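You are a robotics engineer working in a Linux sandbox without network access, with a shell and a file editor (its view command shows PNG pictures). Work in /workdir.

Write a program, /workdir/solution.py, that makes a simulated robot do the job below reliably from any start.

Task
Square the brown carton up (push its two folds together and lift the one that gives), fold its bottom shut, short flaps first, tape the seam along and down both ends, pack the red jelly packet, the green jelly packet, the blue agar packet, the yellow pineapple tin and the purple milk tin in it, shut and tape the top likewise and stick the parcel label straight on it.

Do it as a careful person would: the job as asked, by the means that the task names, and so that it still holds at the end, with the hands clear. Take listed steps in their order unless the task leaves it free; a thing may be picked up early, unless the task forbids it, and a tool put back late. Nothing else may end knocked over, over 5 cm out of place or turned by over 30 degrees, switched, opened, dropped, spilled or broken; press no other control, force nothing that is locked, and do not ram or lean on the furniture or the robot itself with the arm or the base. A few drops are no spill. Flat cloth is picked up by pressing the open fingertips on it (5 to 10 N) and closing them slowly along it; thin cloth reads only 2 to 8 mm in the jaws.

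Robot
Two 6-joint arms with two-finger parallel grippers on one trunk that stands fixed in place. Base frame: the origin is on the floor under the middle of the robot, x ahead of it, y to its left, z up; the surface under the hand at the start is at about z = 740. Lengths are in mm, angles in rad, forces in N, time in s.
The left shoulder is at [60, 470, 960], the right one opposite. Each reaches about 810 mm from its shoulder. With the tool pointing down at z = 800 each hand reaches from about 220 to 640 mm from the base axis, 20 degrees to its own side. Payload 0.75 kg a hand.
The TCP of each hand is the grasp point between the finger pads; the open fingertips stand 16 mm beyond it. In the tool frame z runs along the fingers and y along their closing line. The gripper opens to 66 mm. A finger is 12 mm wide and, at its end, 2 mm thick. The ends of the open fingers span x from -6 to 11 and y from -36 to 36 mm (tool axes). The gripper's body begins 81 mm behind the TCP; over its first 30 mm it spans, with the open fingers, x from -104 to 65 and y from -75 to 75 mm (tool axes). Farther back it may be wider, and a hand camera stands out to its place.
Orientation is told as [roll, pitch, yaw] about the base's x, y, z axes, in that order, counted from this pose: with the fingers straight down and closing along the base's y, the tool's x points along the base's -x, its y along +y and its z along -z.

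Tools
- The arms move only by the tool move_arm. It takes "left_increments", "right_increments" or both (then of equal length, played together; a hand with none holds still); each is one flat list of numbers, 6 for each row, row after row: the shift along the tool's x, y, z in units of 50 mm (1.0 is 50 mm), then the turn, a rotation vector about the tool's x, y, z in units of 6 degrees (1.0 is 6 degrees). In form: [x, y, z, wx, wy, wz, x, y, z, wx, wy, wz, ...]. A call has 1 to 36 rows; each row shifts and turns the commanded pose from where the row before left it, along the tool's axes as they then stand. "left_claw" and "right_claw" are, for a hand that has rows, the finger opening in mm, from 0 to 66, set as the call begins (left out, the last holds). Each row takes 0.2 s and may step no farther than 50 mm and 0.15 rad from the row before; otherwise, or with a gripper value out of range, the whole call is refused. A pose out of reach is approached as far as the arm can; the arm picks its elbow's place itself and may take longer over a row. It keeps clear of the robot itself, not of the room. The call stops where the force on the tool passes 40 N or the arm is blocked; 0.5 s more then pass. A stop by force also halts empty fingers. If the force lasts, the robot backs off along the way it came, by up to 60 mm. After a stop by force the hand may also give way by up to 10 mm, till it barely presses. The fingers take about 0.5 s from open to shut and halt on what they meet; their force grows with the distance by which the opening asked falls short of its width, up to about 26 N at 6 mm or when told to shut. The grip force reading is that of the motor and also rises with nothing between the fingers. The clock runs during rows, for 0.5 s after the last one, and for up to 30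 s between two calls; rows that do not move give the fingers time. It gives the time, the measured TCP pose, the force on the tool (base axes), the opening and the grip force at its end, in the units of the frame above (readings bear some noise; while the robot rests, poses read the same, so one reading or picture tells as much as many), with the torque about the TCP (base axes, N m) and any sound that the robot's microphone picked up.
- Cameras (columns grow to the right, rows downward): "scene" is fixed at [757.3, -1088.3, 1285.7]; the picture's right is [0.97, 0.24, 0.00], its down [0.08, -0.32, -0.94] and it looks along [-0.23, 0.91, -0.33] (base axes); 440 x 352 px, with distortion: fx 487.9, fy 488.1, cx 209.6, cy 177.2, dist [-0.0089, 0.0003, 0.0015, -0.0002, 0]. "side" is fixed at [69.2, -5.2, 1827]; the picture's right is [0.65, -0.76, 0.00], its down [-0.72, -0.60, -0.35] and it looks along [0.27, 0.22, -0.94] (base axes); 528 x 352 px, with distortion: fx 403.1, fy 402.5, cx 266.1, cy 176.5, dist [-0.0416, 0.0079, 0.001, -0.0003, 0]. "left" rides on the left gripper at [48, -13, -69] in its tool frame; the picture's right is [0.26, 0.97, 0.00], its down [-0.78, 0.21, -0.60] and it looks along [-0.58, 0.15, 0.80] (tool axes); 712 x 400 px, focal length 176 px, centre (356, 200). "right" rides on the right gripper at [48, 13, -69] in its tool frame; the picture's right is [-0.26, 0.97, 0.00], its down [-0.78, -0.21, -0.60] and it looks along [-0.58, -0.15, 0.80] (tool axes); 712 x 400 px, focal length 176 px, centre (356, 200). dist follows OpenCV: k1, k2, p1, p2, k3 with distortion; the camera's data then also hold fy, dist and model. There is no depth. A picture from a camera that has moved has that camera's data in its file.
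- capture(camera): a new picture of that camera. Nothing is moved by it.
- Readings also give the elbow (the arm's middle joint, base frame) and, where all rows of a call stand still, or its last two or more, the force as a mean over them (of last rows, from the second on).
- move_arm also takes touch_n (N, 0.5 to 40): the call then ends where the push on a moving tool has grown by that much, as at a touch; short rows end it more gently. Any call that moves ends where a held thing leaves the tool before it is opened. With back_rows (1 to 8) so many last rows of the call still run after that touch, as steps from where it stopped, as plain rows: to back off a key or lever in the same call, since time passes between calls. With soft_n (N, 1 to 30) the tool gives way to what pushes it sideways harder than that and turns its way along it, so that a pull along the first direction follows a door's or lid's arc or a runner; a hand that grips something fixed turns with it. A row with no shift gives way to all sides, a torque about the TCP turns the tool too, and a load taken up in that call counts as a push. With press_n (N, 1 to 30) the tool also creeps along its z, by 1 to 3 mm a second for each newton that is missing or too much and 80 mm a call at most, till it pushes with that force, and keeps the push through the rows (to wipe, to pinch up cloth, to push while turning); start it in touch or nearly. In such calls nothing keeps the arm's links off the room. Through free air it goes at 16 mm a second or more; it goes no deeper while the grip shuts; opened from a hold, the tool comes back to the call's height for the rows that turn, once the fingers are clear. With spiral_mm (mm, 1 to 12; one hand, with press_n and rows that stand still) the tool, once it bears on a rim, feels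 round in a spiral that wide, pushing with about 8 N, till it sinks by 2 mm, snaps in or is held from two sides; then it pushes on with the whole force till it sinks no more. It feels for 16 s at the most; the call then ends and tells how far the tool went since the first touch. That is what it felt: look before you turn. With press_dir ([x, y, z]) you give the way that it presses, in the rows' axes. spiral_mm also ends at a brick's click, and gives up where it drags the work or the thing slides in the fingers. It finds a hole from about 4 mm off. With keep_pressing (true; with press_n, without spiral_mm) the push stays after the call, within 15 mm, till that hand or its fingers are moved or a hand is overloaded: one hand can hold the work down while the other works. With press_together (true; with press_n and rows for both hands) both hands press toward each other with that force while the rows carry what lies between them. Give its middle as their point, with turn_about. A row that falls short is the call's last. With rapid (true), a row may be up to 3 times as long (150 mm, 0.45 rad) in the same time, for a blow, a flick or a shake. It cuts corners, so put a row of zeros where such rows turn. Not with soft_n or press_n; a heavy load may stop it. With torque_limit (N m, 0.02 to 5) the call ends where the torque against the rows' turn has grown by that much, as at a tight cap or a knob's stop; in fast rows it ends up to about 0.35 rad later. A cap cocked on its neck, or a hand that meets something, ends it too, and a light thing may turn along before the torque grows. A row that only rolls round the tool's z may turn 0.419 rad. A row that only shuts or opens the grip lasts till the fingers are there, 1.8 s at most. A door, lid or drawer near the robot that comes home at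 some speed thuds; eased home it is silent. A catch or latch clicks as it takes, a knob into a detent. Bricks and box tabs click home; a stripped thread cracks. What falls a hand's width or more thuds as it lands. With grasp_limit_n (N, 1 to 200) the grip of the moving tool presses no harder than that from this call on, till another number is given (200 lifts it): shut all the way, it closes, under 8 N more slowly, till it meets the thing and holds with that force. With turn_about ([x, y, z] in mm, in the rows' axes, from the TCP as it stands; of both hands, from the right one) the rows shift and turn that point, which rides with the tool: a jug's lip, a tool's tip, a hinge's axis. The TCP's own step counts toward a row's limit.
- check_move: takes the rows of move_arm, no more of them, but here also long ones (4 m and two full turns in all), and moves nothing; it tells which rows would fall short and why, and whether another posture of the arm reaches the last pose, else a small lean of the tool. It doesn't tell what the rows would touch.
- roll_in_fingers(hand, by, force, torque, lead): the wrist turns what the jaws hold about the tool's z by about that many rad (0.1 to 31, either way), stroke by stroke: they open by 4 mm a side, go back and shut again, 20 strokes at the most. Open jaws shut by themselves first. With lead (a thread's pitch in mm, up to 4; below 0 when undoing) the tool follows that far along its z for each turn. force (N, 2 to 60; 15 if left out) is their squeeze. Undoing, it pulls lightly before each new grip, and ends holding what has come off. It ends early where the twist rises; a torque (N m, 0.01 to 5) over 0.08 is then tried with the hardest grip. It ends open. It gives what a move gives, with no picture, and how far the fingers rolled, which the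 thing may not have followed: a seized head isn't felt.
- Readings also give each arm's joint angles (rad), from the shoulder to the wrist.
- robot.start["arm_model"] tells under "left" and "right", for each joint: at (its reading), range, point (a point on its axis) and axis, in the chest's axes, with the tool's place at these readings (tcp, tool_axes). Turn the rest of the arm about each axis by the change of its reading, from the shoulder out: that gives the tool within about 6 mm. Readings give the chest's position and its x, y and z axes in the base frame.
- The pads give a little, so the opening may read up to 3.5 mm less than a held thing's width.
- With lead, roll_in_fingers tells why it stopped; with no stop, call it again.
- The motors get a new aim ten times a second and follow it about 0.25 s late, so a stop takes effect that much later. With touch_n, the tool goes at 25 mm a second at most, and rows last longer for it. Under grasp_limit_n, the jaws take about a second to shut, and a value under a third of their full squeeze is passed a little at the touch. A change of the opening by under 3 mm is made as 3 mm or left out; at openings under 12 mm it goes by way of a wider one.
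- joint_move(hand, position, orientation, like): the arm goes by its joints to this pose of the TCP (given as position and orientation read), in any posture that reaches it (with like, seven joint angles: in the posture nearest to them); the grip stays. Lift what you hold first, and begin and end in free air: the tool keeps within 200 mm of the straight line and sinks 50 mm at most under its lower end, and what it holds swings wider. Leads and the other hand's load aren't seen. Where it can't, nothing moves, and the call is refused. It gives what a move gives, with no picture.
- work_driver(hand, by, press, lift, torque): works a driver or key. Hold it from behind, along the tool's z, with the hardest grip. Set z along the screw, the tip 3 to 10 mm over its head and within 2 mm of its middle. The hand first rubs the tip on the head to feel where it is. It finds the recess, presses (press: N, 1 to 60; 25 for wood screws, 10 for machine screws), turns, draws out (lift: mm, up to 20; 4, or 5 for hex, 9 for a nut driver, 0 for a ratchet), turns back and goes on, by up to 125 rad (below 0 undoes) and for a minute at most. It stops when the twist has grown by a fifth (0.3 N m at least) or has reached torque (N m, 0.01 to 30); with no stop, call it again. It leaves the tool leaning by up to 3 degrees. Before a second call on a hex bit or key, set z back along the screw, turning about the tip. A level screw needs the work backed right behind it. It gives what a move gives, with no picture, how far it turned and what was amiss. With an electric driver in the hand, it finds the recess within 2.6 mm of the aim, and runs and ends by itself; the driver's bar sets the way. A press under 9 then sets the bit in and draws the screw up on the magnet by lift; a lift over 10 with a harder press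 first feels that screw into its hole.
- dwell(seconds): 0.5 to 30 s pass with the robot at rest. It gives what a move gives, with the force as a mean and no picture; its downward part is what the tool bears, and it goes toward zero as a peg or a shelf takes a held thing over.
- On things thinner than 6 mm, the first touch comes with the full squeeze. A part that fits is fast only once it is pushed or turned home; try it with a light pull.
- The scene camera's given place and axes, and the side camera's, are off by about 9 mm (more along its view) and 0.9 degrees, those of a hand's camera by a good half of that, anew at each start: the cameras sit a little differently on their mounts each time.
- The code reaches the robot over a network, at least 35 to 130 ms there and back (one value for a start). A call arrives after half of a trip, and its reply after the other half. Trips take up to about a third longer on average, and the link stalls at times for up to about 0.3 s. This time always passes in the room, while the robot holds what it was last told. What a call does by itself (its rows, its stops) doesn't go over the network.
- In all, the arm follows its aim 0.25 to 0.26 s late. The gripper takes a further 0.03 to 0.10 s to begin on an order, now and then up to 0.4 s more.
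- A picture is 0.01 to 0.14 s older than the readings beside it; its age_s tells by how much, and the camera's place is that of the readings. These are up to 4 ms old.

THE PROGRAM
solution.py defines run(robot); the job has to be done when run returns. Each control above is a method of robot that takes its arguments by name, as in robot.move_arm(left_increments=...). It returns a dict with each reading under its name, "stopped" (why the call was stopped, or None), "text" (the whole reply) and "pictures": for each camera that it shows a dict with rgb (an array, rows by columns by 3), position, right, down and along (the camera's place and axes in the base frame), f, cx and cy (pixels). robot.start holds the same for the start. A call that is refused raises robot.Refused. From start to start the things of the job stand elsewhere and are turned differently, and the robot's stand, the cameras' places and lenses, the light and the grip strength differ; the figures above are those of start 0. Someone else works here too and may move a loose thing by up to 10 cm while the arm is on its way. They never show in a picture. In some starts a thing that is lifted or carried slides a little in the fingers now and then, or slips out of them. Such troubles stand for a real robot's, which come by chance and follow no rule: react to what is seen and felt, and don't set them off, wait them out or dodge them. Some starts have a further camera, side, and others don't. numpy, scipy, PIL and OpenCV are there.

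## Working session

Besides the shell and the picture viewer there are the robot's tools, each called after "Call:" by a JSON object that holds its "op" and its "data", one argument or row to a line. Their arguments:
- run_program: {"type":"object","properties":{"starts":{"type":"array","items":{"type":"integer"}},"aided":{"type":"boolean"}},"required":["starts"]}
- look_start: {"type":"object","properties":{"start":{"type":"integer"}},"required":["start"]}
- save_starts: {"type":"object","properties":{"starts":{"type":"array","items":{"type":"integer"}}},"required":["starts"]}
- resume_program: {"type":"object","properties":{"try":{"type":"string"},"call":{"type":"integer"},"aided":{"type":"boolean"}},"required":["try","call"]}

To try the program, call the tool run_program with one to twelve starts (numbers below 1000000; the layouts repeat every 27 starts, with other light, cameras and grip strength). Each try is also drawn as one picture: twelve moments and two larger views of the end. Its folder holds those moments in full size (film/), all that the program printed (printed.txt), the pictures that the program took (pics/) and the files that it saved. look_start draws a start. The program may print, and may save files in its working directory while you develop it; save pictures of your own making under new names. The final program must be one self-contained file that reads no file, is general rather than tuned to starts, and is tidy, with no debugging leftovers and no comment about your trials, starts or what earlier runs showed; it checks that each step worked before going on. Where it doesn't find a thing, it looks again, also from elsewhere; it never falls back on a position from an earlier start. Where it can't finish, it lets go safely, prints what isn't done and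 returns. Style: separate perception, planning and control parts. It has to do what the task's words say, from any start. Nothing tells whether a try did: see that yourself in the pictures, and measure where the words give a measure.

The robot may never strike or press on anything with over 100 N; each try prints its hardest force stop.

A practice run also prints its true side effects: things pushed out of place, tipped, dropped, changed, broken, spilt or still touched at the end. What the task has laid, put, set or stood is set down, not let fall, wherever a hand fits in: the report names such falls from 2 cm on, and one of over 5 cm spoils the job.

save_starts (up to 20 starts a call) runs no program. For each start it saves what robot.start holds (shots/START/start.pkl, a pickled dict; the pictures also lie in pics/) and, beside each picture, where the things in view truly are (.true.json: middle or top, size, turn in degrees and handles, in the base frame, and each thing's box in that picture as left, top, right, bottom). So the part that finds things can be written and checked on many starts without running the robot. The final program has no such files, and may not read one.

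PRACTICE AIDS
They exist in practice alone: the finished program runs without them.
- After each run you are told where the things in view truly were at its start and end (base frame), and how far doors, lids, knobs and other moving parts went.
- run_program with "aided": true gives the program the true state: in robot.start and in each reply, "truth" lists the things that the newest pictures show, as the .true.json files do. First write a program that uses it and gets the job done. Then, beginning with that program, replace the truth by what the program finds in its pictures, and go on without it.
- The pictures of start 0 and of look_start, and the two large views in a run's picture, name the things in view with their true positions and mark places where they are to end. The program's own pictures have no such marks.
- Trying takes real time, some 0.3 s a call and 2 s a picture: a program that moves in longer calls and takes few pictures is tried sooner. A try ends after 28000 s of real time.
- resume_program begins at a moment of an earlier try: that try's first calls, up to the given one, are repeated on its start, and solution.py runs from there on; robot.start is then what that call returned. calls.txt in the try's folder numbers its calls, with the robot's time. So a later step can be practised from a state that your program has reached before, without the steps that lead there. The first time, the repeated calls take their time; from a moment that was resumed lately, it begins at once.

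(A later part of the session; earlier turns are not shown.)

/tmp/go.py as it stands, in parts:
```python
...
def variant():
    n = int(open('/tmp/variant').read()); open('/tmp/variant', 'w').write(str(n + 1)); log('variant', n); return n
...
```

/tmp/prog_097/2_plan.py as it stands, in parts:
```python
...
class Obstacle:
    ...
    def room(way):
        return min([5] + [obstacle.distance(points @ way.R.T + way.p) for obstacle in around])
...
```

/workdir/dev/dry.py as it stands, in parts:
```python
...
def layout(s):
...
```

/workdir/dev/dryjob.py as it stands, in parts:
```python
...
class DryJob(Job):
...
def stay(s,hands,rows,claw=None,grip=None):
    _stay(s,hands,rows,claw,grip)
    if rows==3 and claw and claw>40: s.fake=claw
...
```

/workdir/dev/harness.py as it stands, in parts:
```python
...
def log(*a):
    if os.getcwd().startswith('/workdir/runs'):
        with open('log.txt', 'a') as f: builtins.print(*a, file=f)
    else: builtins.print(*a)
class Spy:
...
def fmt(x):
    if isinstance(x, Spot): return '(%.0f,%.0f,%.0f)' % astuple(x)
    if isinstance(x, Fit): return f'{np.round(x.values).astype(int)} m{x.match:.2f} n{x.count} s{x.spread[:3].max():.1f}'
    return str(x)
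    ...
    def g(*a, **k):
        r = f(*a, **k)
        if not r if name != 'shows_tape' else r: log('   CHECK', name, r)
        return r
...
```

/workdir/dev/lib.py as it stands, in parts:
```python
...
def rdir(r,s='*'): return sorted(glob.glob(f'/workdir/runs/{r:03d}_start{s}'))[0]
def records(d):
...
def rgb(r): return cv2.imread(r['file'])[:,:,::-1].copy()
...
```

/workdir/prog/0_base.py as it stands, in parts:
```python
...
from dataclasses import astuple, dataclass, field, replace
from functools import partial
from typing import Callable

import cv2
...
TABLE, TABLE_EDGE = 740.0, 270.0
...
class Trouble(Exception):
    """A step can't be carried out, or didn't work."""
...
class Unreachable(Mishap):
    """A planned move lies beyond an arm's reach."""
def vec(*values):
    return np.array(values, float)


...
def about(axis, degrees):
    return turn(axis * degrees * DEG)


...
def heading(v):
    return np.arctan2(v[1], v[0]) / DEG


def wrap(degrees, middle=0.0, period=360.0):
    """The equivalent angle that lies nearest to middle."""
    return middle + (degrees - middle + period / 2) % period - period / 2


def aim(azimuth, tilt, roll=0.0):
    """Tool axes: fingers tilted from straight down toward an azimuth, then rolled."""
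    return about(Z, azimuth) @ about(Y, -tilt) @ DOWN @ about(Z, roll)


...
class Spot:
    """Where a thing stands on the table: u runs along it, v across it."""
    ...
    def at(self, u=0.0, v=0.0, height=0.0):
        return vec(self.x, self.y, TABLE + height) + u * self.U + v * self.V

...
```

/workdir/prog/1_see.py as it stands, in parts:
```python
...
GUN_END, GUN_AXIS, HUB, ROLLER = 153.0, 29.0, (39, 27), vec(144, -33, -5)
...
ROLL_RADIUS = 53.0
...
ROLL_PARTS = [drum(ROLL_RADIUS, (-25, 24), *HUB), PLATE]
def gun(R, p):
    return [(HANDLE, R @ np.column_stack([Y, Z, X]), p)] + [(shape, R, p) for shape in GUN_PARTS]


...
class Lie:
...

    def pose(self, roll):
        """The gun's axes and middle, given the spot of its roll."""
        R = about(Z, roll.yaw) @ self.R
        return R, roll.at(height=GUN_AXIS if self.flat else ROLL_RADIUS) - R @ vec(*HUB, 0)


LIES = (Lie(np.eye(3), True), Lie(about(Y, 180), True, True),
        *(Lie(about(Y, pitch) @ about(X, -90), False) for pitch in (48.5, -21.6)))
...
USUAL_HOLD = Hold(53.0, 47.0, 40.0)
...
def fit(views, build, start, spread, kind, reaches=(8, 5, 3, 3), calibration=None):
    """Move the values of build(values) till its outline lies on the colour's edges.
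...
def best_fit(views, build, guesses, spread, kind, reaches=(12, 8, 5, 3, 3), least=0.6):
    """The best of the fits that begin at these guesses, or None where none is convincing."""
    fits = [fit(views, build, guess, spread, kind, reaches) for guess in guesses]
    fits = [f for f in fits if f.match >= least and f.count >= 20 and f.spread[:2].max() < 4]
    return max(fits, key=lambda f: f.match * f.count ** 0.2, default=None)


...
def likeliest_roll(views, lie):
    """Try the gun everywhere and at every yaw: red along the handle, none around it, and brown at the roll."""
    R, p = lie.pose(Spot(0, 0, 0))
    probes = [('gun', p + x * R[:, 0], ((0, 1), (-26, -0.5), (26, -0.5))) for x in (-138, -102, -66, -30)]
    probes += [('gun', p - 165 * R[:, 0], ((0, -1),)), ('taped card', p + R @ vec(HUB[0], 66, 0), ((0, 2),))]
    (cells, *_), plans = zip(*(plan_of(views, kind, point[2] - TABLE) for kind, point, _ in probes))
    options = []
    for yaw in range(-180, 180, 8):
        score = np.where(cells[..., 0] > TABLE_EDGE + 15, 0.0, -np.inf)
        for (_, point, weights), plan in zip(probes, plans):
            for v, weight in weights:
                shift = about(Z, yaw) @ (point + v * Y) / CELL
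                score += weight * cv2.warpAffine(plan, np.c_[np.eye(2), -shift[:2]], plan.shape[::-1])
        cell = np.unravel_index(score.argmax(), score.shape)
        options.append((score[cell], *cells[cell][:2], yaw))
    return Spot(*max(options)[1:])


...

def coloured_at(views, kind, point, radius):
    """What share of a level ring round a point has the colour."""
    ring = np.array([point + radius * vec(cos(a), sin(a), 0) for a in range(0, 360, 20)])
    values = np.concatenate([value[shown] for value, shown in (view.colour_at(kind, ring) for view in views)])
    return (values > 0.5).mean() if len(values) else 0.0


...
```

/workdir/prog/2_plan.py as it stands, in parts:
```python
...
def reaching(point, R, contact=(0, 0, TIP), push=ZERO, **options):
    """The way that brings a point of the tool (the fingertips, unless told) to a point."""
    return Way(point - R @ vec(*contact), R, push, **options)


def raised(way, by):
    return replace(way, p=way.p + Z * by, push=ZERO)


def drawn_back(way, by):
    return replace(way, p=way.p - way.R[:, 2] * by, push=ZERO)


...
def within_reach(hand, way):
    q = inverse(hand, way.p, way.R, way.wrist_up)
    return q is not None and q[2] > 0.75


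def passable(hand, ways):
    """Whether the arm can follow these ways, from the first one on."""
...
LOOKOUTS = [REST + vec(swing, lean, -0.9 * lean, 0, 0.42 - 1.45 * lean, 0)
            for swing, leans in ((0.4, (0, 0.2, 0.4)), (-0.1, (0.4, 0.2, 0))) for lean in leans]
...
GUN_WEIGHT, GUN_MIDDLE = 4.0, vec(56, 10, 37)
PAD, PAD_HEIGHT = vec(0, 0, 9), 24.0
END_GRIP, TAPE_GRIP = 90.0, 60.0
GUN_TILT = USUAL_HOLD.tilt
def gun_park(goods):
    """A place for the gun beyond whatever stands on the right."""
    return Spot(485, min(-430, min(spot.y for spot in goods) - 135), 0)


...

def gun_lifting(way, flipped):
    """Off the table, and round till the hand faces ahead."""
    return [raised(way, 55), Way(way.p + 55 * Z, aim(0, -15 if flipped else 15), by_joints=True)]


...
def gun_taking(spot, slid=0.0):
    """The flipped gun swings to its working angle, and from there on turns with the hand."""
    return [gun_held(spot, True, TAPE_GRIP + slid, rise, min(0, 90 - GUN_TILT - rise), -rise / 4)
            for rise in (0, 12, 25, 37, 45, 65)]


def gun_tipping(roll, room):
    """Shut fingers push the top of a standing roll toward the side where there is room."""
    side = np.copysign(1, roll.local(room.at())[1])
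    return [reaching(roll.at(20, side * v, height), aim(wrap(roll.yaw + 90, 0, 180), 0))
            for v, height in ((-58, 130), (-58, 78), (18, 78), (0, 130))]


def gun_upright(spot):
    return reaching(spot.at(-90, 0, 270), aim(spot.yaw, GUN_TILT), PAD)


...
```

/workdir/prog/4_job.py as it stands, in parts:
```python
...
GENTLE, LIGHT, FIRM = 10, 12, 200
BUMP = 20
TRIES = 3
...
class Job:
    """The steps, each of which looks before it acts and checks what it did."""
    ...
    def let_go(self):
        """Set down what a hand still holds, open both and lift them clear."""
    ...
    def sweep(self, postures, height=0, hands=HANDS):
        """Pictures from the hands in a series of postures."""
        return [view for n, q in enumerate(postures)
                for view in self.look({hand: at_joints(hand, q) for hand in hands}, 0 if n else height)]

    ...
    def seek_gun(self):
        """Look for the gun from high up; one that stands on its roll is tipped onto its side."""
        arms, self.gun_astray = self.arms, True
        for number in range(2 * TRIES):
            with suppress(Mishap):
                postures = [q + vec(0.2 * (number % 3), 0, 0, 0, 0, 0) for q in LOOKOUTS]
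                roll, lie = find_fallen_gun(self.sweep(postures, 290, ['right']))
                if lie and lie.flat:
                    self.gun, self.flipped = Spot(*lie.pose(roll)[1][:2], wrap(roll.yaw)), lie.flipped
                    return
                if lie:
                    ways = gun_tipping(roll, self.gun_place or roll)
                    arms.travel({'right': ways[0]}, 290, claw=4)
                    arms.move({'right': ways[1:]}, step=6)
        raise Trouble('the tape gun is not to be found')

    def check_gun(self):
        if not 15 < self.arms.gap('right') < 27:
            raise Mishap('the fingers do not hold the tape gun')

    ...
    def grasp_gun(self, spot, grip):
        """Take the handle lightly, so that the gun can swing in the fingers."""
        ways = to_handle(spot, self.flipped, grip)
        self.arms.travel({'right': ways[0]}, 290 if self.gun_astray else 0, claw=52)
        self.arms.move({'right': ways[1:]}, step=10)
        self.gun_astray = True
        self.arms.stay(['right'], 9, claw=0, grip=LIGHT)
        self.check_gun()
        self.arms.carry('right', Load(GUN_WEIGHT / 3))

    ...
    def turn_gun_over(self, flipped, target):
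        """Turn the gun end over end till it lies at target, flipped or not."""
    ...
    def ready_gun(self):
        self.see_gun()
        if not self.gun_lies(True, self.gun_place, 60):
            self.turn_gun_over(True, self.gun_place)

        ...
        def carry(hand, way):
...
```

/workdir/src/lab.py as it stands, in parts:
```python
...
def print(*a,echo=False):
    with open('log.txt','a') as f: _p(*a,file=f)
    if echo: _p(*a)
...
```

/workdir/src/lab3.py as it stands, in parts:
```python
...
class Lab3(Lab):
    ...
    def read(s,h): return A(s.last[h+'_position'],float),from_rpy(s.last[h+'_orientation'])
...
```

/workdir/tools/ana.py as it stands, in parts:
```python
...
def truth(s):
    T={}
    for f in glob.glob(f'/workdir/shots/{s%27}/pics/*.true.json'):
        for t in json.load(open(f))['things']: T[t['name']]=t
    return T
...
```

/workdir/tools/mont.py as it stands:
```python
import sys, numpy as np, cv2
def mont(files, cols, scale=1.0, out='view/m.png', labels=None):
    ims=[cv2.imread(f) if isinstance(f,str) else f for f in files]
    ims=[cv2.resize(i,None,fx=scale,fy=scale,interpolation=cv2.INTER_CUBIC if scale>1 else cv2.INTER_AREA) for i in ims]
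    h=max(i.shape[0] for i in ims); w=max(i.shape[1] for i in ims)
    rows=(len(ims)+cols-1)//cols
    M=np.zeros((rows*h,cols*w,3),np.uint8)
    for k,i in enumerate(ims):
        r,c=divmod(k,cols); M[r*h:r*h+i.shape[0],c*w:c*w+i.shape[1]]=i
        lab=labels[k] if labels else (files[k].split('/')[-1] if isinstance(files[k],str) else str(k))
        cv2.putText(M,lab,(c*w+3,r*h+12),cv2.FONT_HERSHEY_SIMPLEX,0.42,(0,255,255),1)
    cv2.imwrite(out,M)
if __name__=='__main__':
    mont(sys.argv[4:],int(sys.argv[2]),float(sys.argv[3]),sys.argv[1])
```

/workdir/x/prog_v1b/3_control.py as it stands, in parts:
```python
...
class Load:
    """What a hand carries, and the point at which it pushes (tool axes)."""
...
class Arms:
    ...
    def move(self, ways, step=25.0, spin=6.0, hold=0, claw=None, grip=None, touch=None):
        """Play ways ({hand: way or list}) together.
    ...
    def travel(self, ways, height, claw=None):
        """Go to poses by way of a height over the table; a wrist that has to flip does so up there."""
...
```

```bash
cd /workdir; cat > x/dryfall.py <<'Q'
__name__='x'; exec(open('/workdir/dev/dry.py').read())
import traceback, collections
rng=np.random.default_rng(0); L=layout(11); bad=collections.Counter(); N=200
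for i in range(N):
    job=DryJob(L); job.gun_place=gun_park(job.goods.values()); job.flipped=bool(i%2); job.gun_astray=True
    job.gun=g=Spot(rng.uniform(340,560),rng.uniform(-600,-250),rng.uniform(-180,180))
    try: job.turn_gun_over(not job.flipped,job.gun_place)
    except Trouble as e:
        c=e.__context__ or e; fr=[f.lineno for f in traceback.extract_tb(c.__traceback__) if '4_job' in f.filename]
        bad[str(fr)]+=1
        if sum(bad.values())<25: print(np.round(astuple(g)),i%2,str(c)[:70],fr)
    w=gun_tipping(g,job.gun_place)
    if not passable('right',w): bad['tip']+=1
print(bad,N)
Q
python3 x/dryfall.py; grep -n "" prog/4_job.py | sed -n 150,215p | grep -E "move|travel"
```

```text
[ 546. -314. -179.] 1 the right hand cannot reach [615.0, -317.0, 1034.0] [39, 211]
[ 515. -519. -161.] 1 the right hand cannot reach [581.0, -497.0, 1034.0] [39, 211]
[ 545. -560.   82.] 1 the right hand cannot reach [536.0, -625.0, 1034.0] [39, 211]
[ 544. -261. -175.] 0 the right hand cannot reach [634.0, -256.0, 818.0] [39, 205, 168]
[ 530. -257.  165.] 1 the right hand cannot reach [597.0, -275.0, 1034.0] [39, 211]
[ 471. -303. -128.] 1 the right hand cannot reach [513.0, -248.0, 1034.0] [39, 211]
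[ 521. -455.  119.] 1 the right hand cannot reach [555.0, -516.0, 1034.0] [39, 211]
[ 559. -489. -114.] 1 the right hand cannot reach [587.0, -426.0, 1034.0] [39, 211]
[ 551. -276.   89.] 1 the right hand cannot reach [550.0, -345.0, 1034.0] [39, 211]
[ 487. -350. -120.] 1 the right hand cannot reach [522.0, -289.0, 1034.0] [39, 211]
[ 509. -280. -134.] 1 the right hand cannot reach [557.0, -230.0, 1034.0] [39, 211]
[ 518. -429.  176.] 1 the right hand cannot reach [585.0, -447.0, 1034.0] [39, 211]
[ 495. -313.  173.] 1 the right hand cannot reach [564.0, -321.0, 1034.0] [39, 211]
[ 554. -424.   91.] 1 the right hand cannot reach [556.0, -493.0, 1034.0] [39, 211]
[ 545. -361.  117.] 1 the right hand cannot reach [577.0, -423.0, 1034.0] [39, 211]
[ 447. -285. -149.] 1 the right hand cannot reach [495.0, -236.0, 1034.0] [39, 211]
[ 541. -312. -116.] 1 the right hand cannot reach [571.0, -249.0, 1034.0] [39, 211]
[ 558. -507.  119.] 1 the right hand cannot reach [592.0, -568.0, 1034.0] [39, 211]
[ 533. -287. -163.] 1 the right hand cannot reach [603.0, -285.0, 1034.0] [39, 211]
[ 533. -270.  -86.] 1 the right hand cannot reach [528.0, -203.0, 1034.0] [39, 211]
[ 554. -286.  166.] 1 the right hand cannot reach [621.0, -303.0, 1034.0] [39, 211]
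[ 484. -513.  156.] 1 the right hand cannot reach [546.0, -543.0, 1034.0] [39, 211]
Counter({'[39, 211]': 24, 'tip': 2, '[39, 205, 168]': 1}) 200
154:                    arms.travel({'right': ways[0]}, 290, claw=4)
155:                    arms.move({'right': ways[1:]}, step=6)
168:        self.arms.travel({'right': ways[0]}, 290 if self.gun_astray else 0, claw=52)
169:        self.arms.move({'right': ways[1:]}, step=10)
183:            arms.move({'left': getting_clear('left', arms.goal('left'), 290)}, step=15)
184:            arms.move({'right': over_the_top('right', arms.goal('right'), raised(touch, 105), 390)}, step=20)
186:            arms.move({'right': raised(touch, 50)}, step=20)
188:            arms.move({'right': touch}, step=5, touch=BUMP)
193:        arms.move({'right': laying(slid)[1:]}, step=15, claw=0, grip=LIGHT)
207:            arms.move({'right': raising}, step=15)
211:            arms.move({'right': gun_lifting(raising[-1], self.flipped)}, step=20)
```

```bash
cd /workdir; python3 - <<'Q'
p='prog/2_plan.py'; s=open(p).read()
s=s.replace("def gun_lifting(way, flipped):","def gun_lifting(way):").replace("aim(0, -15 if flipped else 15), by_joints=True)]","aim(0, 15), by_joints=True)]")
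open(p,'w').write(s)
p='prog/4_job.py'; s=open(p).read()
s=s.replace("gun_lifting(raising[-1], self.flipped)","gun_lifting(raising[-1])")
open(p,'w').write(s)
Q
python3 x/dryfall.py | tail -6
cat > x/drop.py <<'Q'
DROPS=[(-25,0,0,10),(0,-30,0,10),(-25,0,-50,10),(0,20,100,30),(0,-20,-120,30),(25,0,50,10),(20,5,-100,50),(-20,5,120,50),(0,0,0,60),(0,20,150,20),(0,-20,-160,20),(3,0,30,60),(30,0,0,5),(35,0,-60,5),(40,0,80,5),(-10,0,-100,5)]
def _drop(self):
    arms=self.arms; v=variant(); R0=arms.robot
    lean,pitch,yaw,up=DROPS[v%len(DROPS)]
    self.ready_gun(); self.grasp_gun(self.gun,TAPE_GRIP); taking=gun_taking(self.gun)
    arms.move({'right': taking[1:-1]}, step=15); arms.stay(['right'], 3, claw=0, grip=FIRM); arms.move({'right': taking[-1]}, step=15)
    arms.carry('right', Load(GUN_WEIGHT, GUN_MIDDLE))
    arms.move({'right': [raised(taking[-1], 40), gun_upright(self.gun)]}, step=20)
    R=about(Z,yaw)@about(X,lean)@about(Y,pitch)@aim(0,GUN_TILT)
    for x,y in ((500,-540),(470,-540),(440,-560),(400,-560),(540,-540),(480,-400)):
        w=reaching(vec(x,y,TABLE+up+12),R,USUAL_HOLD.roller)
        if within_reach('right',raised(w,40)): break
    with suppress(Mishap): arms.move({'right':[replace(raised(w,40),by_joints=True),w]},step=15)
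    arms.carry('right'); arms.stay(['right'],8,claw=66)
    self.let_go()
_ff=find_fallen_gun
def find_fallen_gun(views):
    roll,lie=_ff(views); g=JOB.arms.robot.truth['red tape gun']
    log('FALLEN',lie and ([l is lie for l in LIES].index(True),np.round(lie.pose(roll)[1]+lie.pose(roll)[0]@vec(0,17,0)),round(roll.yaw)),'truth',g['centre'],g['yaw'],g['tilt']); return roll,lie
def _over(self):
    global JOB; JOB=self
    self.ready_gun(); log('READY',fmt(self.gun),self.flipped)
Job.drop=_drop; Job.over=_over
Q
WATCH="gun tin" dev/go.sh "fold_bottom drop1 over1 drop2 over2 drop11 over11 drop12 over12" "" x/drop.py
```

```text
[ 544. -261. -175.] 0 the right hand cannot reach [634.0, -256.0, 818.0] [39, 205, 168]
[ 554. -286.  166.] 1 the right hand cannot reach [621.0, -303.0, 1034.0] [39, 211]
Counter({'tip': 2, '[39, 205, 168]': 1, '[39, 211]': 1}) 200
2587 solution.py
```

Call:
{"op": "resume_program", "data": {
  "try": "112_start1008",
  "call": 110,
  "aided": true
}}

```text
start 1008: the program ran to its end; ended at 703 s after 228 calls; force stops 0; side effects: none; picture: runs/117_start1008/film.png
truly, at the start (base frame, mm): brown carton middle [444.0, 38.0, 742.0], turned -95.0 degrees; red jelly packet middle [331.0, 286.0, 755.0], turned -94.0 degrees; brown carton inside top [404.0, 41.0, 818.0], turned -95.0 degrees; green jelly packet middle [411.0, 271.0, 755.0], turned -94.0 degrees; blue agar packet middle [436.0, 370.0, 752.0], turned -93.0 degrees; yellow pineapple tin middle [321.0, 373.0, 758.0], turned -80.0 degrees; purple milk tin middle [376.0, -450.0, 757.0], turned -90.0 degrees; parcel label middle [526.0, 297.0, 815.0], turned -101.0 degrees; label feeder middle [552.0, 292.0, 777.0], turned -101.0 degrees; brown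 carton back bottom flap middle [348.0, -105.0, 751.0], turned to 0.0 degrees (shut 90.0, open 0.0); brown carton right bottom flap middle [350.0, -135.0, 744.0], turned to -0.0 degrees (shut 90.0, open 0.0); brown carton back wall middle [432.0, -112.0, 751.0], turned to 178.0 degrees (shut 90.0, open 0.0); brown carton right wall middle [430.0, -142.0, 744.0], turned to 2.0 degrees (shut 90.0, open 0.0); brown carton front bottom flap middle [360.0, 44.0, 742.0], turned to 0.0 degrees (shut 90.0, open 0.0); brown carton left bottom flap middle [367.0, 74.0, 748.0], turned to 0.0 degrees (shut 90.0, open 0.0); brown carton left wall middle [446.0, 68.0, 748.0], turned to 2.0 degrees (shut 90.0, open 0.0)
truly, at the end (base frame, mm): brown carton middle [345.0, -41.0, 861.0], turned -47.0 degrees; red jelly packet middle [331.0, 286.0, 755.0], turned -94.0 degrees; brown carton inside top [401.0, 11.0, 901.0], turned -47.0 degrees; green jelly packet middle [411.0, 271.0, 755.0], turned -94.0 degrees; blue agar packet middle [436.0, 370.0, 752.0], turned -93.0 degrees; yellow pineapple tin middle [321.0, 373.0, 758.0], turned -80.0 degrees; purple milk tin middle [360.0, -436.0, 757.0], turned -89.0 degrees; parcel label middle [526.0, 297.0, 815.0], turned -101.0 degrees; brown carton front bottom flap middle [367.0, -21.0, 931.0], turned to 52.0 degrees (shut 90.0, open 0.0); label feeder middle [552.0, 292.0, 777.0], turned -101.0 degrees; brown carton right bottom flap middle [451.0, -40.0, 901.0], turned to 93.5 degrees (shut 90.0, open 0.0); brown carton right wall middle [476.0, -69.0, 861.0], turned to 87.4 degrees (shut 90.0, open 0.0); brown carton left bottom flap middle [355.0, 58.0, 903.0], turned to 90.5 degrees (shut 90.0, open 0.0); brown carton left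 wall middle [330.0, 87.0, 861.0], turned to 87.4 degrees (shut 90.0, open 0.0); brown carton back bottom flap middle [439.0, 39.0, 931.0], turned to 52.1 degrees (shut 90.0, open 0.0); brown carton back wall middle [461.0, 59.0, 861.0], turned to 92.6 degrees (shut 90.0, open 0.0)
truly, parts that move: brown carton back bottom flap turns from 90 (shut) to 0 (open) degrees: 0 at the start, -1.5 to 90.4 on the way, 52.1 at the end; brown carton right bottom flap turns from 90 (shut) to 0 (open) degrees: -0 at the start, -1.1 to 172 on the way, 93.5 at the end; brown carton back wall turns from 90 (shut) to 0 (open) degrees: 178 at the start, 45 to 178 on the way, 92.6 at the end; brown carton right wall turns from 90 (shut) to 0 (open) degrees: 2 at the start, 2 to 135 on the way, 87.4 at the end; brown carton front bottom flap turns from 90 (shut) to 0 (open) degrees: 0 at the start, -1.5 to 90.3 on the way, 52 at the end; brown carton left bottom flap turns from 90 (shut) to 0 (open) degrees: 0 at the start, -1.5 to 171.6 on the way, 90.5 at the end; brown carton left wall turns from 90 (shut) to 0 (open) degrees: 2 at the start, 2 to 135 on the way, 87.4 at the end; brown carton back top flap turns from 90 (shut) to 0 (open) degrees: 0 at the start, 0 to 3 on the way, 1.6 at the end
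drop1 126; over1 165; drop2 180; over2 247; drop11 263; TROUBLE over11 Trouble('the tape gun is not to be found')
```

```bash
cd /workdir; grep -h -E "STOP|LETGO|CHECK|TROUBLE|FALLEN|READY|variant" runs/117_*/log.txt | cut -c1-200
```

```text
variant 0
   LETGO None
FALLEN (2, array([ 493., -481.,  829.]), -78) truth [494.0, -478.0, 827.0] -76.0 90
FALLEN (0, array([ 389., -505.,  769.]), -38) truth [389.0, -505.0, 769.0] -38.0 0
READY (472,-589,1) True
variant 1
   LETGO None
FALLEN (3, array([ 386., -560.,  788.]), -81) truth [381.0, -552.0, 796.0] -80.0 90
FALLEN (3, array([ 422., -551.,  788.]), -54) truth [417.0, -542.0, 796.0] -54.0 90
FALLEN (3, array([ 440., -532.,  788.]), -15) truth [441.0, -529.0, 789.0] -14.0 90
FALLEN (0, array([ 409., -633.,  769.]), -33) truth [410.0, -632.0, 769.0] -32.0 0
READY (473,-590,1) True
variant 2
   LETGO None
FALLEN (3, array([ 589., -434.,  788.]), -125) truth [583.0, -434.0, 789.0] -124.0 90
FALLEN (3, array([ 626., -456.,  788.]), -103) truth [621.0, -455.0, 789.0] -103.0 90
FALLEN None truth [621.0, -455.0, 789.0] -103.0 90
FALLEN (3, array([ 625., -455.,  788.]), -104) truth [621.0, -455.0, 789.0] -103.0 90
FALLEN (3, array([ 626., -456.,  788.]), -103) truth [621.0, -455.0, 789.0] -103.0 90
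FALLEN None truth [621.0, -455.0, 789.0] -103.0 90
TROUBLE over11 Trouble('the tape gun is not to be found')
```

```bash
cd /workdir; python3 - <<'Q'
exec(open('/workdir/dev/lib.py').read())
rs=[r for r in records(rdir(117)) if r['seen'].get('red tape gun',{}).get('centre',[0,0,0])[2]==796 and r['cam']=='right']
print(rs[0]['seen']['red tape gun'],rs[-1]['seen']['red tape gun'],len(rs))
mont([rgb(r)[:230,:,::-1] for r in rs[:6]],2,1.0,'/workdir/view/m.png')
Q
```

```text
{'name': 'red tape gun', 'centre': [381.0, -552.0, 796.0], 'size': [307.0, 125.0, 58.0], 'yaw': -80.0, 'tilt': 90, 'foot_top_z': [705.0, 888.0], 'handles': [[365.0, -459.0, 795.0]]} {'name': 'red tape gun', 'centre': [417.0, -542.0, 796.0], 'size': [307.0, 125.0, 58.0], 'yaw': -54.0, 'tilt': 90, 'foot_top_z': [705.0, 888.0], 'handles': [[362.0, -465.0, 795.0]]} 5
```

View /workdir/view/m.png

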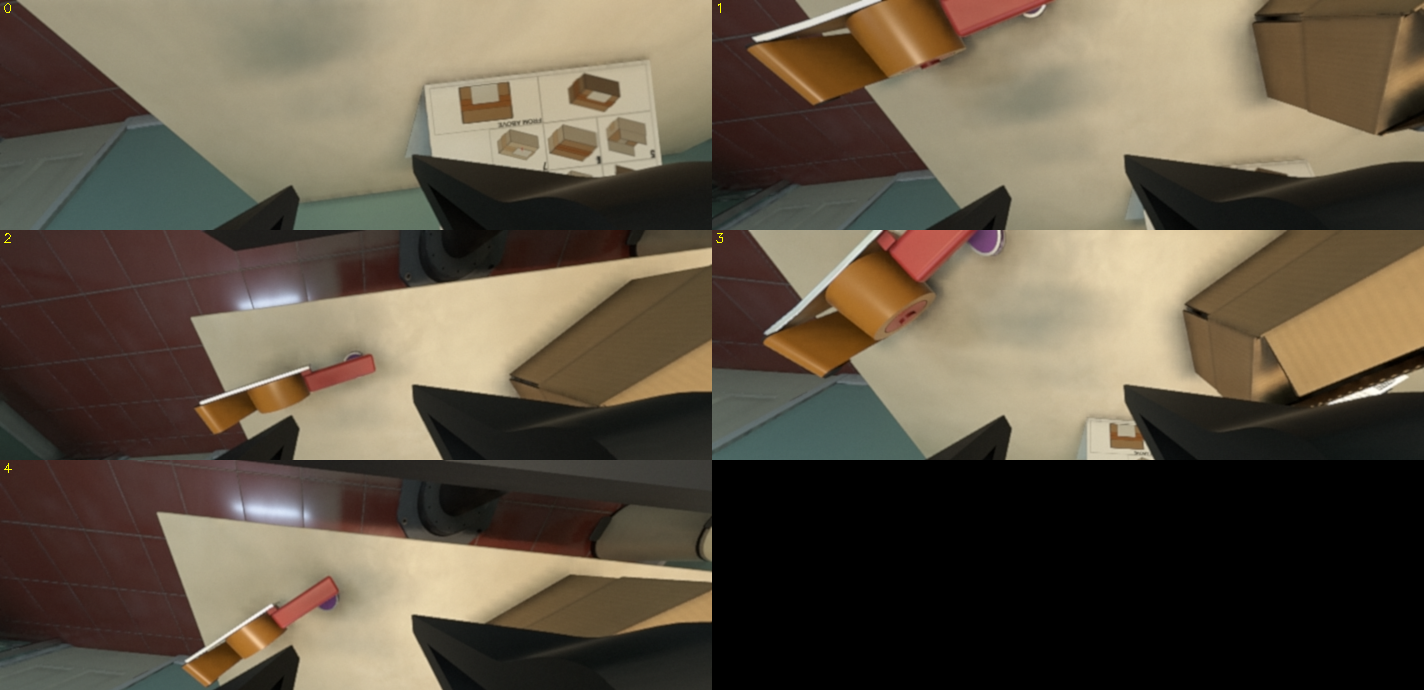

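```bash
cd /workdir; python3 - <<'Q'
p='prog/1_see.py'; s=open(p).read()
s=s.replace('''    def pose(self, roll):
        """The gun's axes and middle, given the spot of its roll."""
        R = about(Z, roll.yaw) @ self.R
        return R, roll.at(height=GUN_AXIS if self.flat else ROLL_RADIUS) - R @ vec(*HUB, 0)
''','''    def pose(self, x, y, yaw, pitch=0.0):
        """The gun's axes and middle, given where its roll is."""
        R = about(Z, yaw) @ about(Y, pitch) @ self.R
        return R, vec(x, y, TABLE + (GUN_AXIS if self.flat else ROLL_RADIUS)) - R @ vec(*HUB, 0)
''')
s=s.replace("lie.pose(Spot(0, 0, 0))","lie.pose(0, 0, 0)").replace("    return Spot(*max(options)[1:])\n","    return max(options)[1:]\n")
a=s.index("def find_fallen_gun"); b=s.index("def coloured_at")
s=s[:a]+'''def find_fallen_gun(views):
    """How the gun rests, wherever it is and however it is turned, with its axes and middle."""
    options = [(0.15, None, None)]
    for lie in LIES:
        handle = best_fit(views, lambda v: gun(*lie.pose(*v)), [(*likeliest_roll(views, lie), 0)],
                          (15, 15, 8, 1 if lie.flat else 6), 'gun', (10, 7, 5, 3, 3), 0.3)
        if handle:
            roll = fit(views, lambda v: [(part, *lie.pose(*v)) for part in ROLL_PARTS], handle.values,
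                       (2, 2, 1, 1), 'taped card', (3, 3))
            options.append((handle.match * roll.match, lie, lie.pose(*handle.values)))
    return max(options, key=lambda option: option[0])[1:]


'''+s[b:]
open(p,'w').write(s)
p='prog/2_plan.py'; s=open(p).read()
a=s.index("def gun_tipping"); b=s.index("def gun_upright")
s=s[:a]+'''def gun_tipping(R, p, room):
    """Onto the handle of a gun that stands on its roll, over toward a place with room, and off it again."""
    handle, foot = p - 70 * R[:, 0], p + R @ vec(*HUB, 0) - ROLL_RADIUS * Z
    for side in sorted((R[:, 2], -R[:, 2]), key=lambda way: way @ (foot - room.at())):
        pivot, leans = foot + 25 * side, [about(np.cross(Z, side), angle) for angle in (0, 13, 26, 39, 52)]
        for azimuth in sorted((wrap(heading(side) + 90), wrap(heading(side) - 90)), key=abs):
            ways = [reaching(pivot + lean @ (handle - pivot), lean @ aim(azimuth, 0), PAD) for lean in leans]
            ways = [raised(ways[0], 70), *ways, drawn_back(ways[-1], 50)]
            if passable('right', ways):
                return ways
    raise Unreachable('the tape gun stands out of reach')


'''+s[b:]
open(p,'w').write(s)
p='prog/4_job.py'; s=open(p).read()
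a=s.index("                roll, lie = find_fallen_gun"); b=s.index("    def check_gun")
s=s[:a]+'''                lie, pose = find_fallen_gun(self.sweep(postures, 290, ['right']))
                if lie and lie.flat:
                    self.gun, self.flipped = Spot(*pose[1][:2], heading(pose[0][:, 1] @ about(Z, 90))), lie.flipped
                    return
                if lie:
                    self.tip_gun_over(gun_tipping(*pose, self.gun_place or self.gun))
        raise Trouble('the tape gun cannot be found lying flat')

    def tip_gun_over(self, ways):
        arms = self.arms
        arms.travel({'right': ways[0]}, 290, claw=56)
        arms.move({'right': ways[1]}, step=5, touch=BUMP)
        arms.stay(['right'], 7, claw=0, grip=FIRM)
        arms.move({'right': ways[2:-1]}, step=10)
        arms.stay(['right'], 4, claw=56)
        arms.move({'right': ways[-1]}, step=12)

'''+s[b:]
s=s.replace("        arms, self.gun_astray = self.arms, True\n","        self.gun_astray = True\n")
s=s.replace("heading(pose[0][:, 1] @ about(Z, 90))","wrap(heading(pose[0][:, 1]) - 90)")
open(p,'w').write(s)
p='x/drop.py'; s=open(p).read()
a=s.index("    roll,lie=_ff"); b=s.index("def _over")
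s=s[:a]+"""    lie,pose=_ff(views); g=JOB.arms.robot.truth['red tape gun']
    log('FALLEN',lie and ([l is lie for l in LIES].index(True),np.round(pose[1]+pose[0]@vec(0,17,0)),round(heading(pose[0][:,0]))),'truth',g['centre'],g['yaw'],g['tilt']); return lie,pose
"""+s[b:]
open(p,'w').write(s)
p='x/dryfall.py'; s=open(p).read()
s=s.replace("""    w=gun_tipping(g,job.gun_place)
    if not passable('right',w): bad['tip']+=1""","""    try: gun_tipping(*LIES[2+i%2].pose(*astuple(g)),job.gun_place)
    except Unreachable: bad['tip']+=1""")
open(p,'w').write(s)
Q
python3 x/dryfall.py | tail -1; WATCH="gun tin" dev/go.sh "fold_bottom drop1 over1 drop2 over2 drop11 over11 drop12 over12 drop21 over21 drop22 over22" "" x/drop.py
```

```text
Counter({'tip': 21, '[39, 212, 175]': 1, '[39, 218]': 1}) 200
2599 solution.py
```

Call:
{"op": "resume_program", "data": {
  "try": "112_start1008",
  "call": 110,
  "aided": true
}}

```text
start 1008: the program ran to its end; ended at 609 s after 188 calls; force stops 0; side effects: none; picture: runs/118_start1008/film.png
truly, at the start (base frame, mm): brown carton middle [444.0, 38.0, 742.0], turned -95.0 degrees; red jelly packet middle [331.0, 286.0, 755.0], turned -94.0 degrees; brown carton inside top [404.0, 41.0, 818.0], turned -95.0 degrees; green jelly packet middle [411.0, 271.0, 755.0], turned -94.0 degrees; blue agar packet middle [436.0, 370.0, 752.0], turned -93.0 degrees; yellow pineapple tin middle [321.0, 373.0, 758.0], turned -80.0 degrees; purple milk tin middle [376.0, -450.0, 757.0], turned -90.0 degrees; parcel label middle [526.0, 297.0, 815.0], turned -101.0 degrees; label feeder middle [552.0, 292.0, 777.0], turned -101.0 degrees; brown carton back bottom flap middle [348.0, -105.0, 751.0], turned to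 0.0 degrees (shut 90.0, open 0.0); brown carton right bottom flap middle [350.0, -135.0, 744.0], turned to -0.0 degrees (shut 90.0, open 0.0); brown carton back wall middle [432.0, -112.0, 751.0], turned to 178.0 degrees (shut 90.0, open 0.0); brown carton right wall middle [430.0, -142.0, 744.0], turned to 2.0 degrees (shut 90.0, open 0.0); brown carton front bottom flap middle [360.0, 44.0, 742.0], turned to 0.0 degrees (shut 90.0, open 0.0); brown carton left bottom flap middle [367.0, 74.0, 748.0], turned to 0.0 degrees (shut 90.0, open 0.0); brown carton left wall middle [446.0, 68.0, 748.0], turned to 2.0 degrees (shut 90.0, open 0.0)
truly, at the end (base frame, mm): brown carton middle [345.0, -41.0, 861.0], turned -47.0 degrees; brown carton inside top [401.0, 11.0, 901.0], turned -47.0 degrees; blue agar packet middle [436.0, 370.0, 752.0], turned -93.0 degrees; yellow pineapple tin middle [321.0, 373.0, 758.0], turned -80.0 degrees; purple milk tin middle [376.0, -450.0, 757.0], turned -90.0 degrees; parcel label middle [526.0, 297.0, 815.0], turned -101.0 degrees; brown carton front bottom flap middle [367.0, -21.0, 931.0], turned to 52.0 degrees (shut 90.0, open 0.0); label feeder middle [552.0, 292.0, 777.0], turned -101.0 degrees; brown carton right bottom flap middle [451.0, -40.0, 901.0], turned to 93.5 degrees (shut 90.0, open 0.0); brown carton right wall middle [476.0, -69.0, 861.0], turned to 87.4 degrees (shut 90.0, open 0.0); brown carton left bottom flap middle [355.0, 58.0, 903.0], turned to 90.5 degrees (shut 90.0, open 0.0); brown carton left wall middle [330.0, 87.0, 861.0], turned to 87.4 degrees (shut 90.0, open 0.0); brown carton back bottom flap middle [439.0, 39.0, 931.0], turned to 52.1 degrees (shut 90.0, open 0.0); brown carton back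 wall middle [461.0, 59.0, 861.0], turned to 92.6 degrees (shut 90.0, open 0.0); brown carton front top flap middle [345.0, -41.0, 778.0], turned to -0.6 degrees (shut 90.0, open 0.0); red tape gun middle [586.0, -427.0, 789.0], turned -126.0 degrees
truly, parts that move: brown carton back bottom flap turns from 90 (shut) to 0 (open) degrees: 0 at the start, 0 to 52.1 on the way, 52.1 at the end; brown carton right bottom flap turns from 90 (shut) to 0 (open) degrees: -0 at the start, -0 to 93.5 on the way, 93.5 at the end; brown carton back wall turns from 90 (shut) to 0 (open) degrees: 178 at the start, 92.6 to 178 on the way, 92.6 at the end; brown carton right wall turns from 90 (shut) to 0 (open) degrees: 2 at the start, 2 to 87.4 on the way, 87.4 at the end; brown carton front bottom flap turns from 90 (shut) to 0 (open) degrees: 0 at the start, 0 to 52 on the way, 52 at the end; brown carton left bottom flap turns from 90 (shut) to 0 (open) degrees: 0 at the start, 0 to 90.5 on the way, 90.5 at the end; brown carton left wall turns from 90 (shut) to 0 (open) degrees: 2 at the start, 2 to 87.4 on the way, 87.4 at the end; brown carton left top flap turns from 90 (shut) to 0 (open) degrees: 0 at the start, 0 to 0 on the way, 0 at the end
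drop1 126; over1 169; drop2 184; over2 209; drop11 225; TROUBLE over11 Trouble('the tape gun cannot be found lying flat')
```

```bash
cd /workdir; grep -h -E "STOP|CHECK|TROUBLE|FALLEN|READY|variant" runs/118_*/log.txt | cut -c1-200
```

```text
variant 0
FALLEN (2, array([ 494., -488.,  829.]), -79) truth [496.0, -484.0, 827.0] -75.0 90
FALLEN (0, array([ 380., -530.,  769.]), -30) truth [381.0, -530.0, 769.0] -29.0 0
READY (471,-590,1) True
variant 1
FALLEN (0, array([ 293., -581.,  769.]), -79) truth [292.0, -582.0, 769.0] -79.0 0
READY (472,-587,1) True
variant 2
FALLEN (3, array([ 592., -426.,  787.]), -128) truth [586.0, -427.0, 789.0] -126.0 90
FALLEN (3, array([ 592., -427.,  787.]), -128) truth [586.0, -427.0, 789.0] -126.0 90
FALLEN None truth [586.0, -427.0, 789.0] -126.0 90
FALLEN (3, array([ 592., -426.,  787.]), -128) truth [586.0, -427.0, 789.0] -126.0 90
FALLEN (3, array([ 592., -427.,  787.]), -128) truth [586.0, -427.0, 789.0] -126.0 90
FALLEN None truth [586.0, -427.0, 789.0] -126.0 90
TROUBLE over11 Trouble('the tape gun cannot be found lying flat')
```

```bash
cd /workdir; python3 - <<'Q'
p='prog/2_plan.py'; s=open(p).read()
a=s.index("    for side in sorted((R[:, 2]"); b=s.index("    raise Unreachable('the tape gun stands")
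s=s[:a]+'''    sides = sorted((R[:, 2], -R[:, 2]), key=lambda side: side @ (foot - room.at()))
    for tilt, side, quarter in product((0, 25, -25), sides, (90, -90)):
        pivot, hand = foot + 25 * side, aim(heading(side) + quarter, tilt)
        leans = (about(np.cross(Z, side), angle) for angle in (0, 13, 26, 39, 52))
        ways = [reaching(pivot + lean @ (handle - pivot), lean @ hand, PAD) for lean in leans]
        ways = [drawn_back(ways[0], 70), *ways, drawn_back(ways[-1], 50)]
        if passable('right', ways):
            return ways
'''+s[b:]
open(p,'w').write(s)
p='prog/0_base.py'; s=open(p).read()
s=s.replace("from functools import partial\n","from functools import partial\nfrom itertools import product\n")
open(p,'w').write(s)
p='prog/4_job.py'; s=open(p).read()
s=s.replace("""        for number in range(2 * TRIES):
            with suppress(Mishap):
                postures = [q + vec(0.2 * (number % 3), 0, 0, 0, 0, 0) for q in LOOKOUTS]
""","""        for swing in (0, 0.15, -0.2) * 2:
            with suppress(Mishap):
                postures = [q + vec(swing, 0, 0, 0, 0, 0) for q in LOOKOUTS]
""")
open(p,'w').write(s)
Q
python3 x/dryfall.py | tail -1; V=2 WATCH="gun tin" dev/go.sh "fold_bottom drop1 over1 drop2 over2 drop11 over11 drop12 over12 drop21 over21 drop22 over22" "" x/drop.py
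```

```text
Counter({'[39, 212, 175]': 1, '[39, 218]': 1}) 200
2601 solution.py
```

Call:
{"op": "resume_program", "data": {
  "try": "112_start1008",
  "call": 110,
  "aided": true
}}

```text
start 1008: the program ran to its end; ended at 1115 s after 406 calls; force stops 0; side effects: none; picture: runs/119_start1008/film.png
truly, at the start (base frame, mm): brown carton middle [444.0, 38.0, 742.0], turned -95.0 degrees; red jelly packet middle [331.0, 286.0, 755.0], turned -94.0 degrees; brown carton inside top [404.0, 41.0, 818.0], turned -95.0 degrees; green jelly packet middle [411.0, 271.0, 755.0], turned -94.0 degrees; blue agar packet middle [436.0, 370.0, 752.0], turned -93.0 degrees; yellow pineapple tin middle [321.0, 373.0, 758.0], turned -80.0 degrees; purple milk tin middle [376.0, -450.0, 757.0], turned -90.0 degrees; parcel label middle [526.0, 297.0, 815.0], turned -101.0 degrees; label feeder middle [552.0, 292.0, 777.0], turned -101.0 degrees; brown carton back bottom flap middle [348.0, -105.0, 751.0], turned to 0.0 degrees (shut 90.0, open 0.0); brown carton right bottom flap middle [350.0, -135.0, 744.0], turned to -0.0 degrees (shut 90.0, open 0.0); brown carton back wall middle [432.0, -112.0, 751.0], turned to 178.0 degrees (shut 90.0, open 0.0); brown carton right wall middle [430.0, -142.0, 744.0], turned to 2.0 degrees (shut 90.0, open 0.0); brown carton front bottom flap middle [360.0, 44.0, 742.0], turned to 0.0 degrees (shut 90.0, open 0.0); brown carton left bottom flap middle [367.0, 74.0, 748.0], turned to 0.0 degrees (shut 90.0, open 0.0); brown carton left wall middle [446.0, 68.0, 748.0], turned to 2.0 degrees (shut 90.0, open 0.0)
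truly, at the end (base frame, mm): brown carton middle [345.0, -41.0, 861.0], turned -47.0 degrees; brown carton inside top [401.0, 11.0, 901.0], turned -47.0 degrees; blue agar packet middle [436.0, 370.0, 752.0], turned -93.0 degrees; yellow pineapple tin middle [321.0, 373.0, 758.0], turned -80.0 degrees; purple milk tin middle [321.0, -480.0, 757.0], turned -82.0 degrees; parcel label middle [526.0, 297.0, 815.0], turned -101.0 degrees; red tape gun middle [471.0, -571.0, 767.0], turned -179.0 degrees; label feeder middle [552.0, 292.0, 777.0], turned -101.0 degrees; brown carton left bottom flap middle [355.0, 58.0, 903.0], turned to 90.5 degrees (shut 90.0, open 0.0); brown carton left wall middle [330.0, 87.0, 861.0], turned to 87.4 degrees (shut 90.0, open 0.0); brown carton back bottom flap middle [439.0, 39.0, 931.0], turned to 52.1 degrees (shut 90.0, open 0.0); brown carton back wall middle [461.0, 59.0, 861.0], turned to 92.6 degrees (shut 90.0, open 0.0); brown carton left top flap middle [330.0, 87.0, 782.0], turned to 0.0 degrees (shut 90.0, open 0.0); brown carton front bottom flap middle [367.0, -21.0, 931.0], turned to 52.0 degrees (shut 90.0, open 0.0); brown carton back top flap middle [460.0, 59.0, 778.0], turned to 1.6 degrees (shut 90.0, open 0.0)
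truly, parts that move: brown carton back bottom flap turns from 90 (shut) to 0 (open) degrees: 0 at the start, 0 to 52.1 on the way, 52.1 at the end; brown carton right bottom flap turns from 90 (shut) to 0 (open) degrees: -0 at the start, -0 to 93.5 on the way, 93.5 at the end; brown carton back wall turns from 90 (shut) to 0 (open) degrees: 178 at the start, 92.6 to 178 on the way, 92.6 at the end; brown carton right wall turns from 90 (shut) to 0 (open) degrees: 2 at the start, 2 to 87.4 on the way, 87.4 at the end; brown carton front bottom flap turns from 90 (shut) to 0 (open) degrees: 0 at the start, 0 to 52 on the way, 52 at the end; brown carton left bottom flap turns from 90 (shut) to 0 (open) degrees: 0 at the start, 0 to 90.5 on the way, 90.5 at the end; brown carton left wall turns from 90 (shut) to 0 (open) degrees: 2 at the start, 2 to 87.4 on the way, 87.4 at the end; brown carton left top flap turns from 90 (shut) to 0 (open) degrees: 0 at the start, 0 to 0 on the way, 0 at the end
drop1 126; over1 181; drop2 197; over2 235; drop11 252; over11 295; drop12 311; over12 354; drop21 370; over21 420; drop22 436; over22 516;
```

```bash
cd /workdir; grep -h -E "STOP|CHECK|TROUBLE|FALLEN|READY|variant" runs/119_*/log.txt | cut -c1-200
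```

```text
variant 2
FALLEN None truth [603.0, -407.0, 789.0] -125.0 90
FALLEN (3, array([ 610., -407.,  787.]), -127) truth [603.0, -407.0, 789.0] -125.0 90
FALLEN (0, array([ 557., -393.,  769.]), -147) truth [552.0, -391.0, 769.0] -147.0 0
READY (474,-588,1) True
variant 3
FALLEN (1, array([ 428., -302.,  767.]), -37) truth [425.0, -301.0, 767.0] -36.0 176
READY (471,-589,1) True
variant 4
FALLEN (2, array([ 429., -540.,  829.]), -149) truth [427.0, -538.0, 827.0] -147.0 90
FALLEN (0, array([ 406., -456.,  769.]), -95) truth [404.0, -457.0, 769.0] -95.0 0
READY (472,-588,0) True
variant 5
FALLEN (3, array([ 583., -557.,  789.]), -25) truth [585.0, -555.0, 789.0] -25.0 90
FALLEN (0, array([ 565., -615.,  769.]), -50) truth [566.0, -614.0, 769.0] -50.0 0
READY (470,-588,1) True
variant 6
FALLEN None truth [416.0, -722.0, 767.0] 179.0 176
FALLEN (1, array([ 410., -722.,  769.]), -177) truth [416.0, -722.0, 767.0] 179.0 176
READY (469,-589,1) True
variant 7
FALLEN None truth [464.0, -537.0, 827.0] 27.0 90
FALLEN None truth [464.0, -537.0, 827.0] 27.0 90
FALLEN (2, array([ 464., -542.,  829.]), 25) truth [464.0, -537.0, 827.0] 27.0 90
FALLEN (1, array([ 413., -434.,  768.]), -18) truth [413.0, -433.0, 767.0] -17.0 176
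READY (468,-591,1) True
```

```bash
cd /workdir && ls && cat dev/build.sh && wc -l prog/*.py && ls runs | tail -20
```

```text
__pycache__
dev
exp
pics
prog
runs
shots
solution.py
src
start0
tools
view
x
#!/bin/bash
cd /workdir; cat prog/[0-9]_*.py "$@" > solution.py; python3 -m py_compile solution.py && wc -l solution.py
   176 prog/0_base.py
   729 prog/1_see.py
   705 prog/2_plan.py
   160 prog/3_control.py
   696 prog/4_job.py
  2466 total
111_start1001
111_start1002
111_start1003
111_start1004
111_start1005
111_start1006
111_start1007
111_start1008
111_start1009
111_start1010
111_start1011
112_start1008
112_start1010
113_start1010
114_start1010
115_start1010
116_start1010
117_start1008
118_start1008
119_start1008
```

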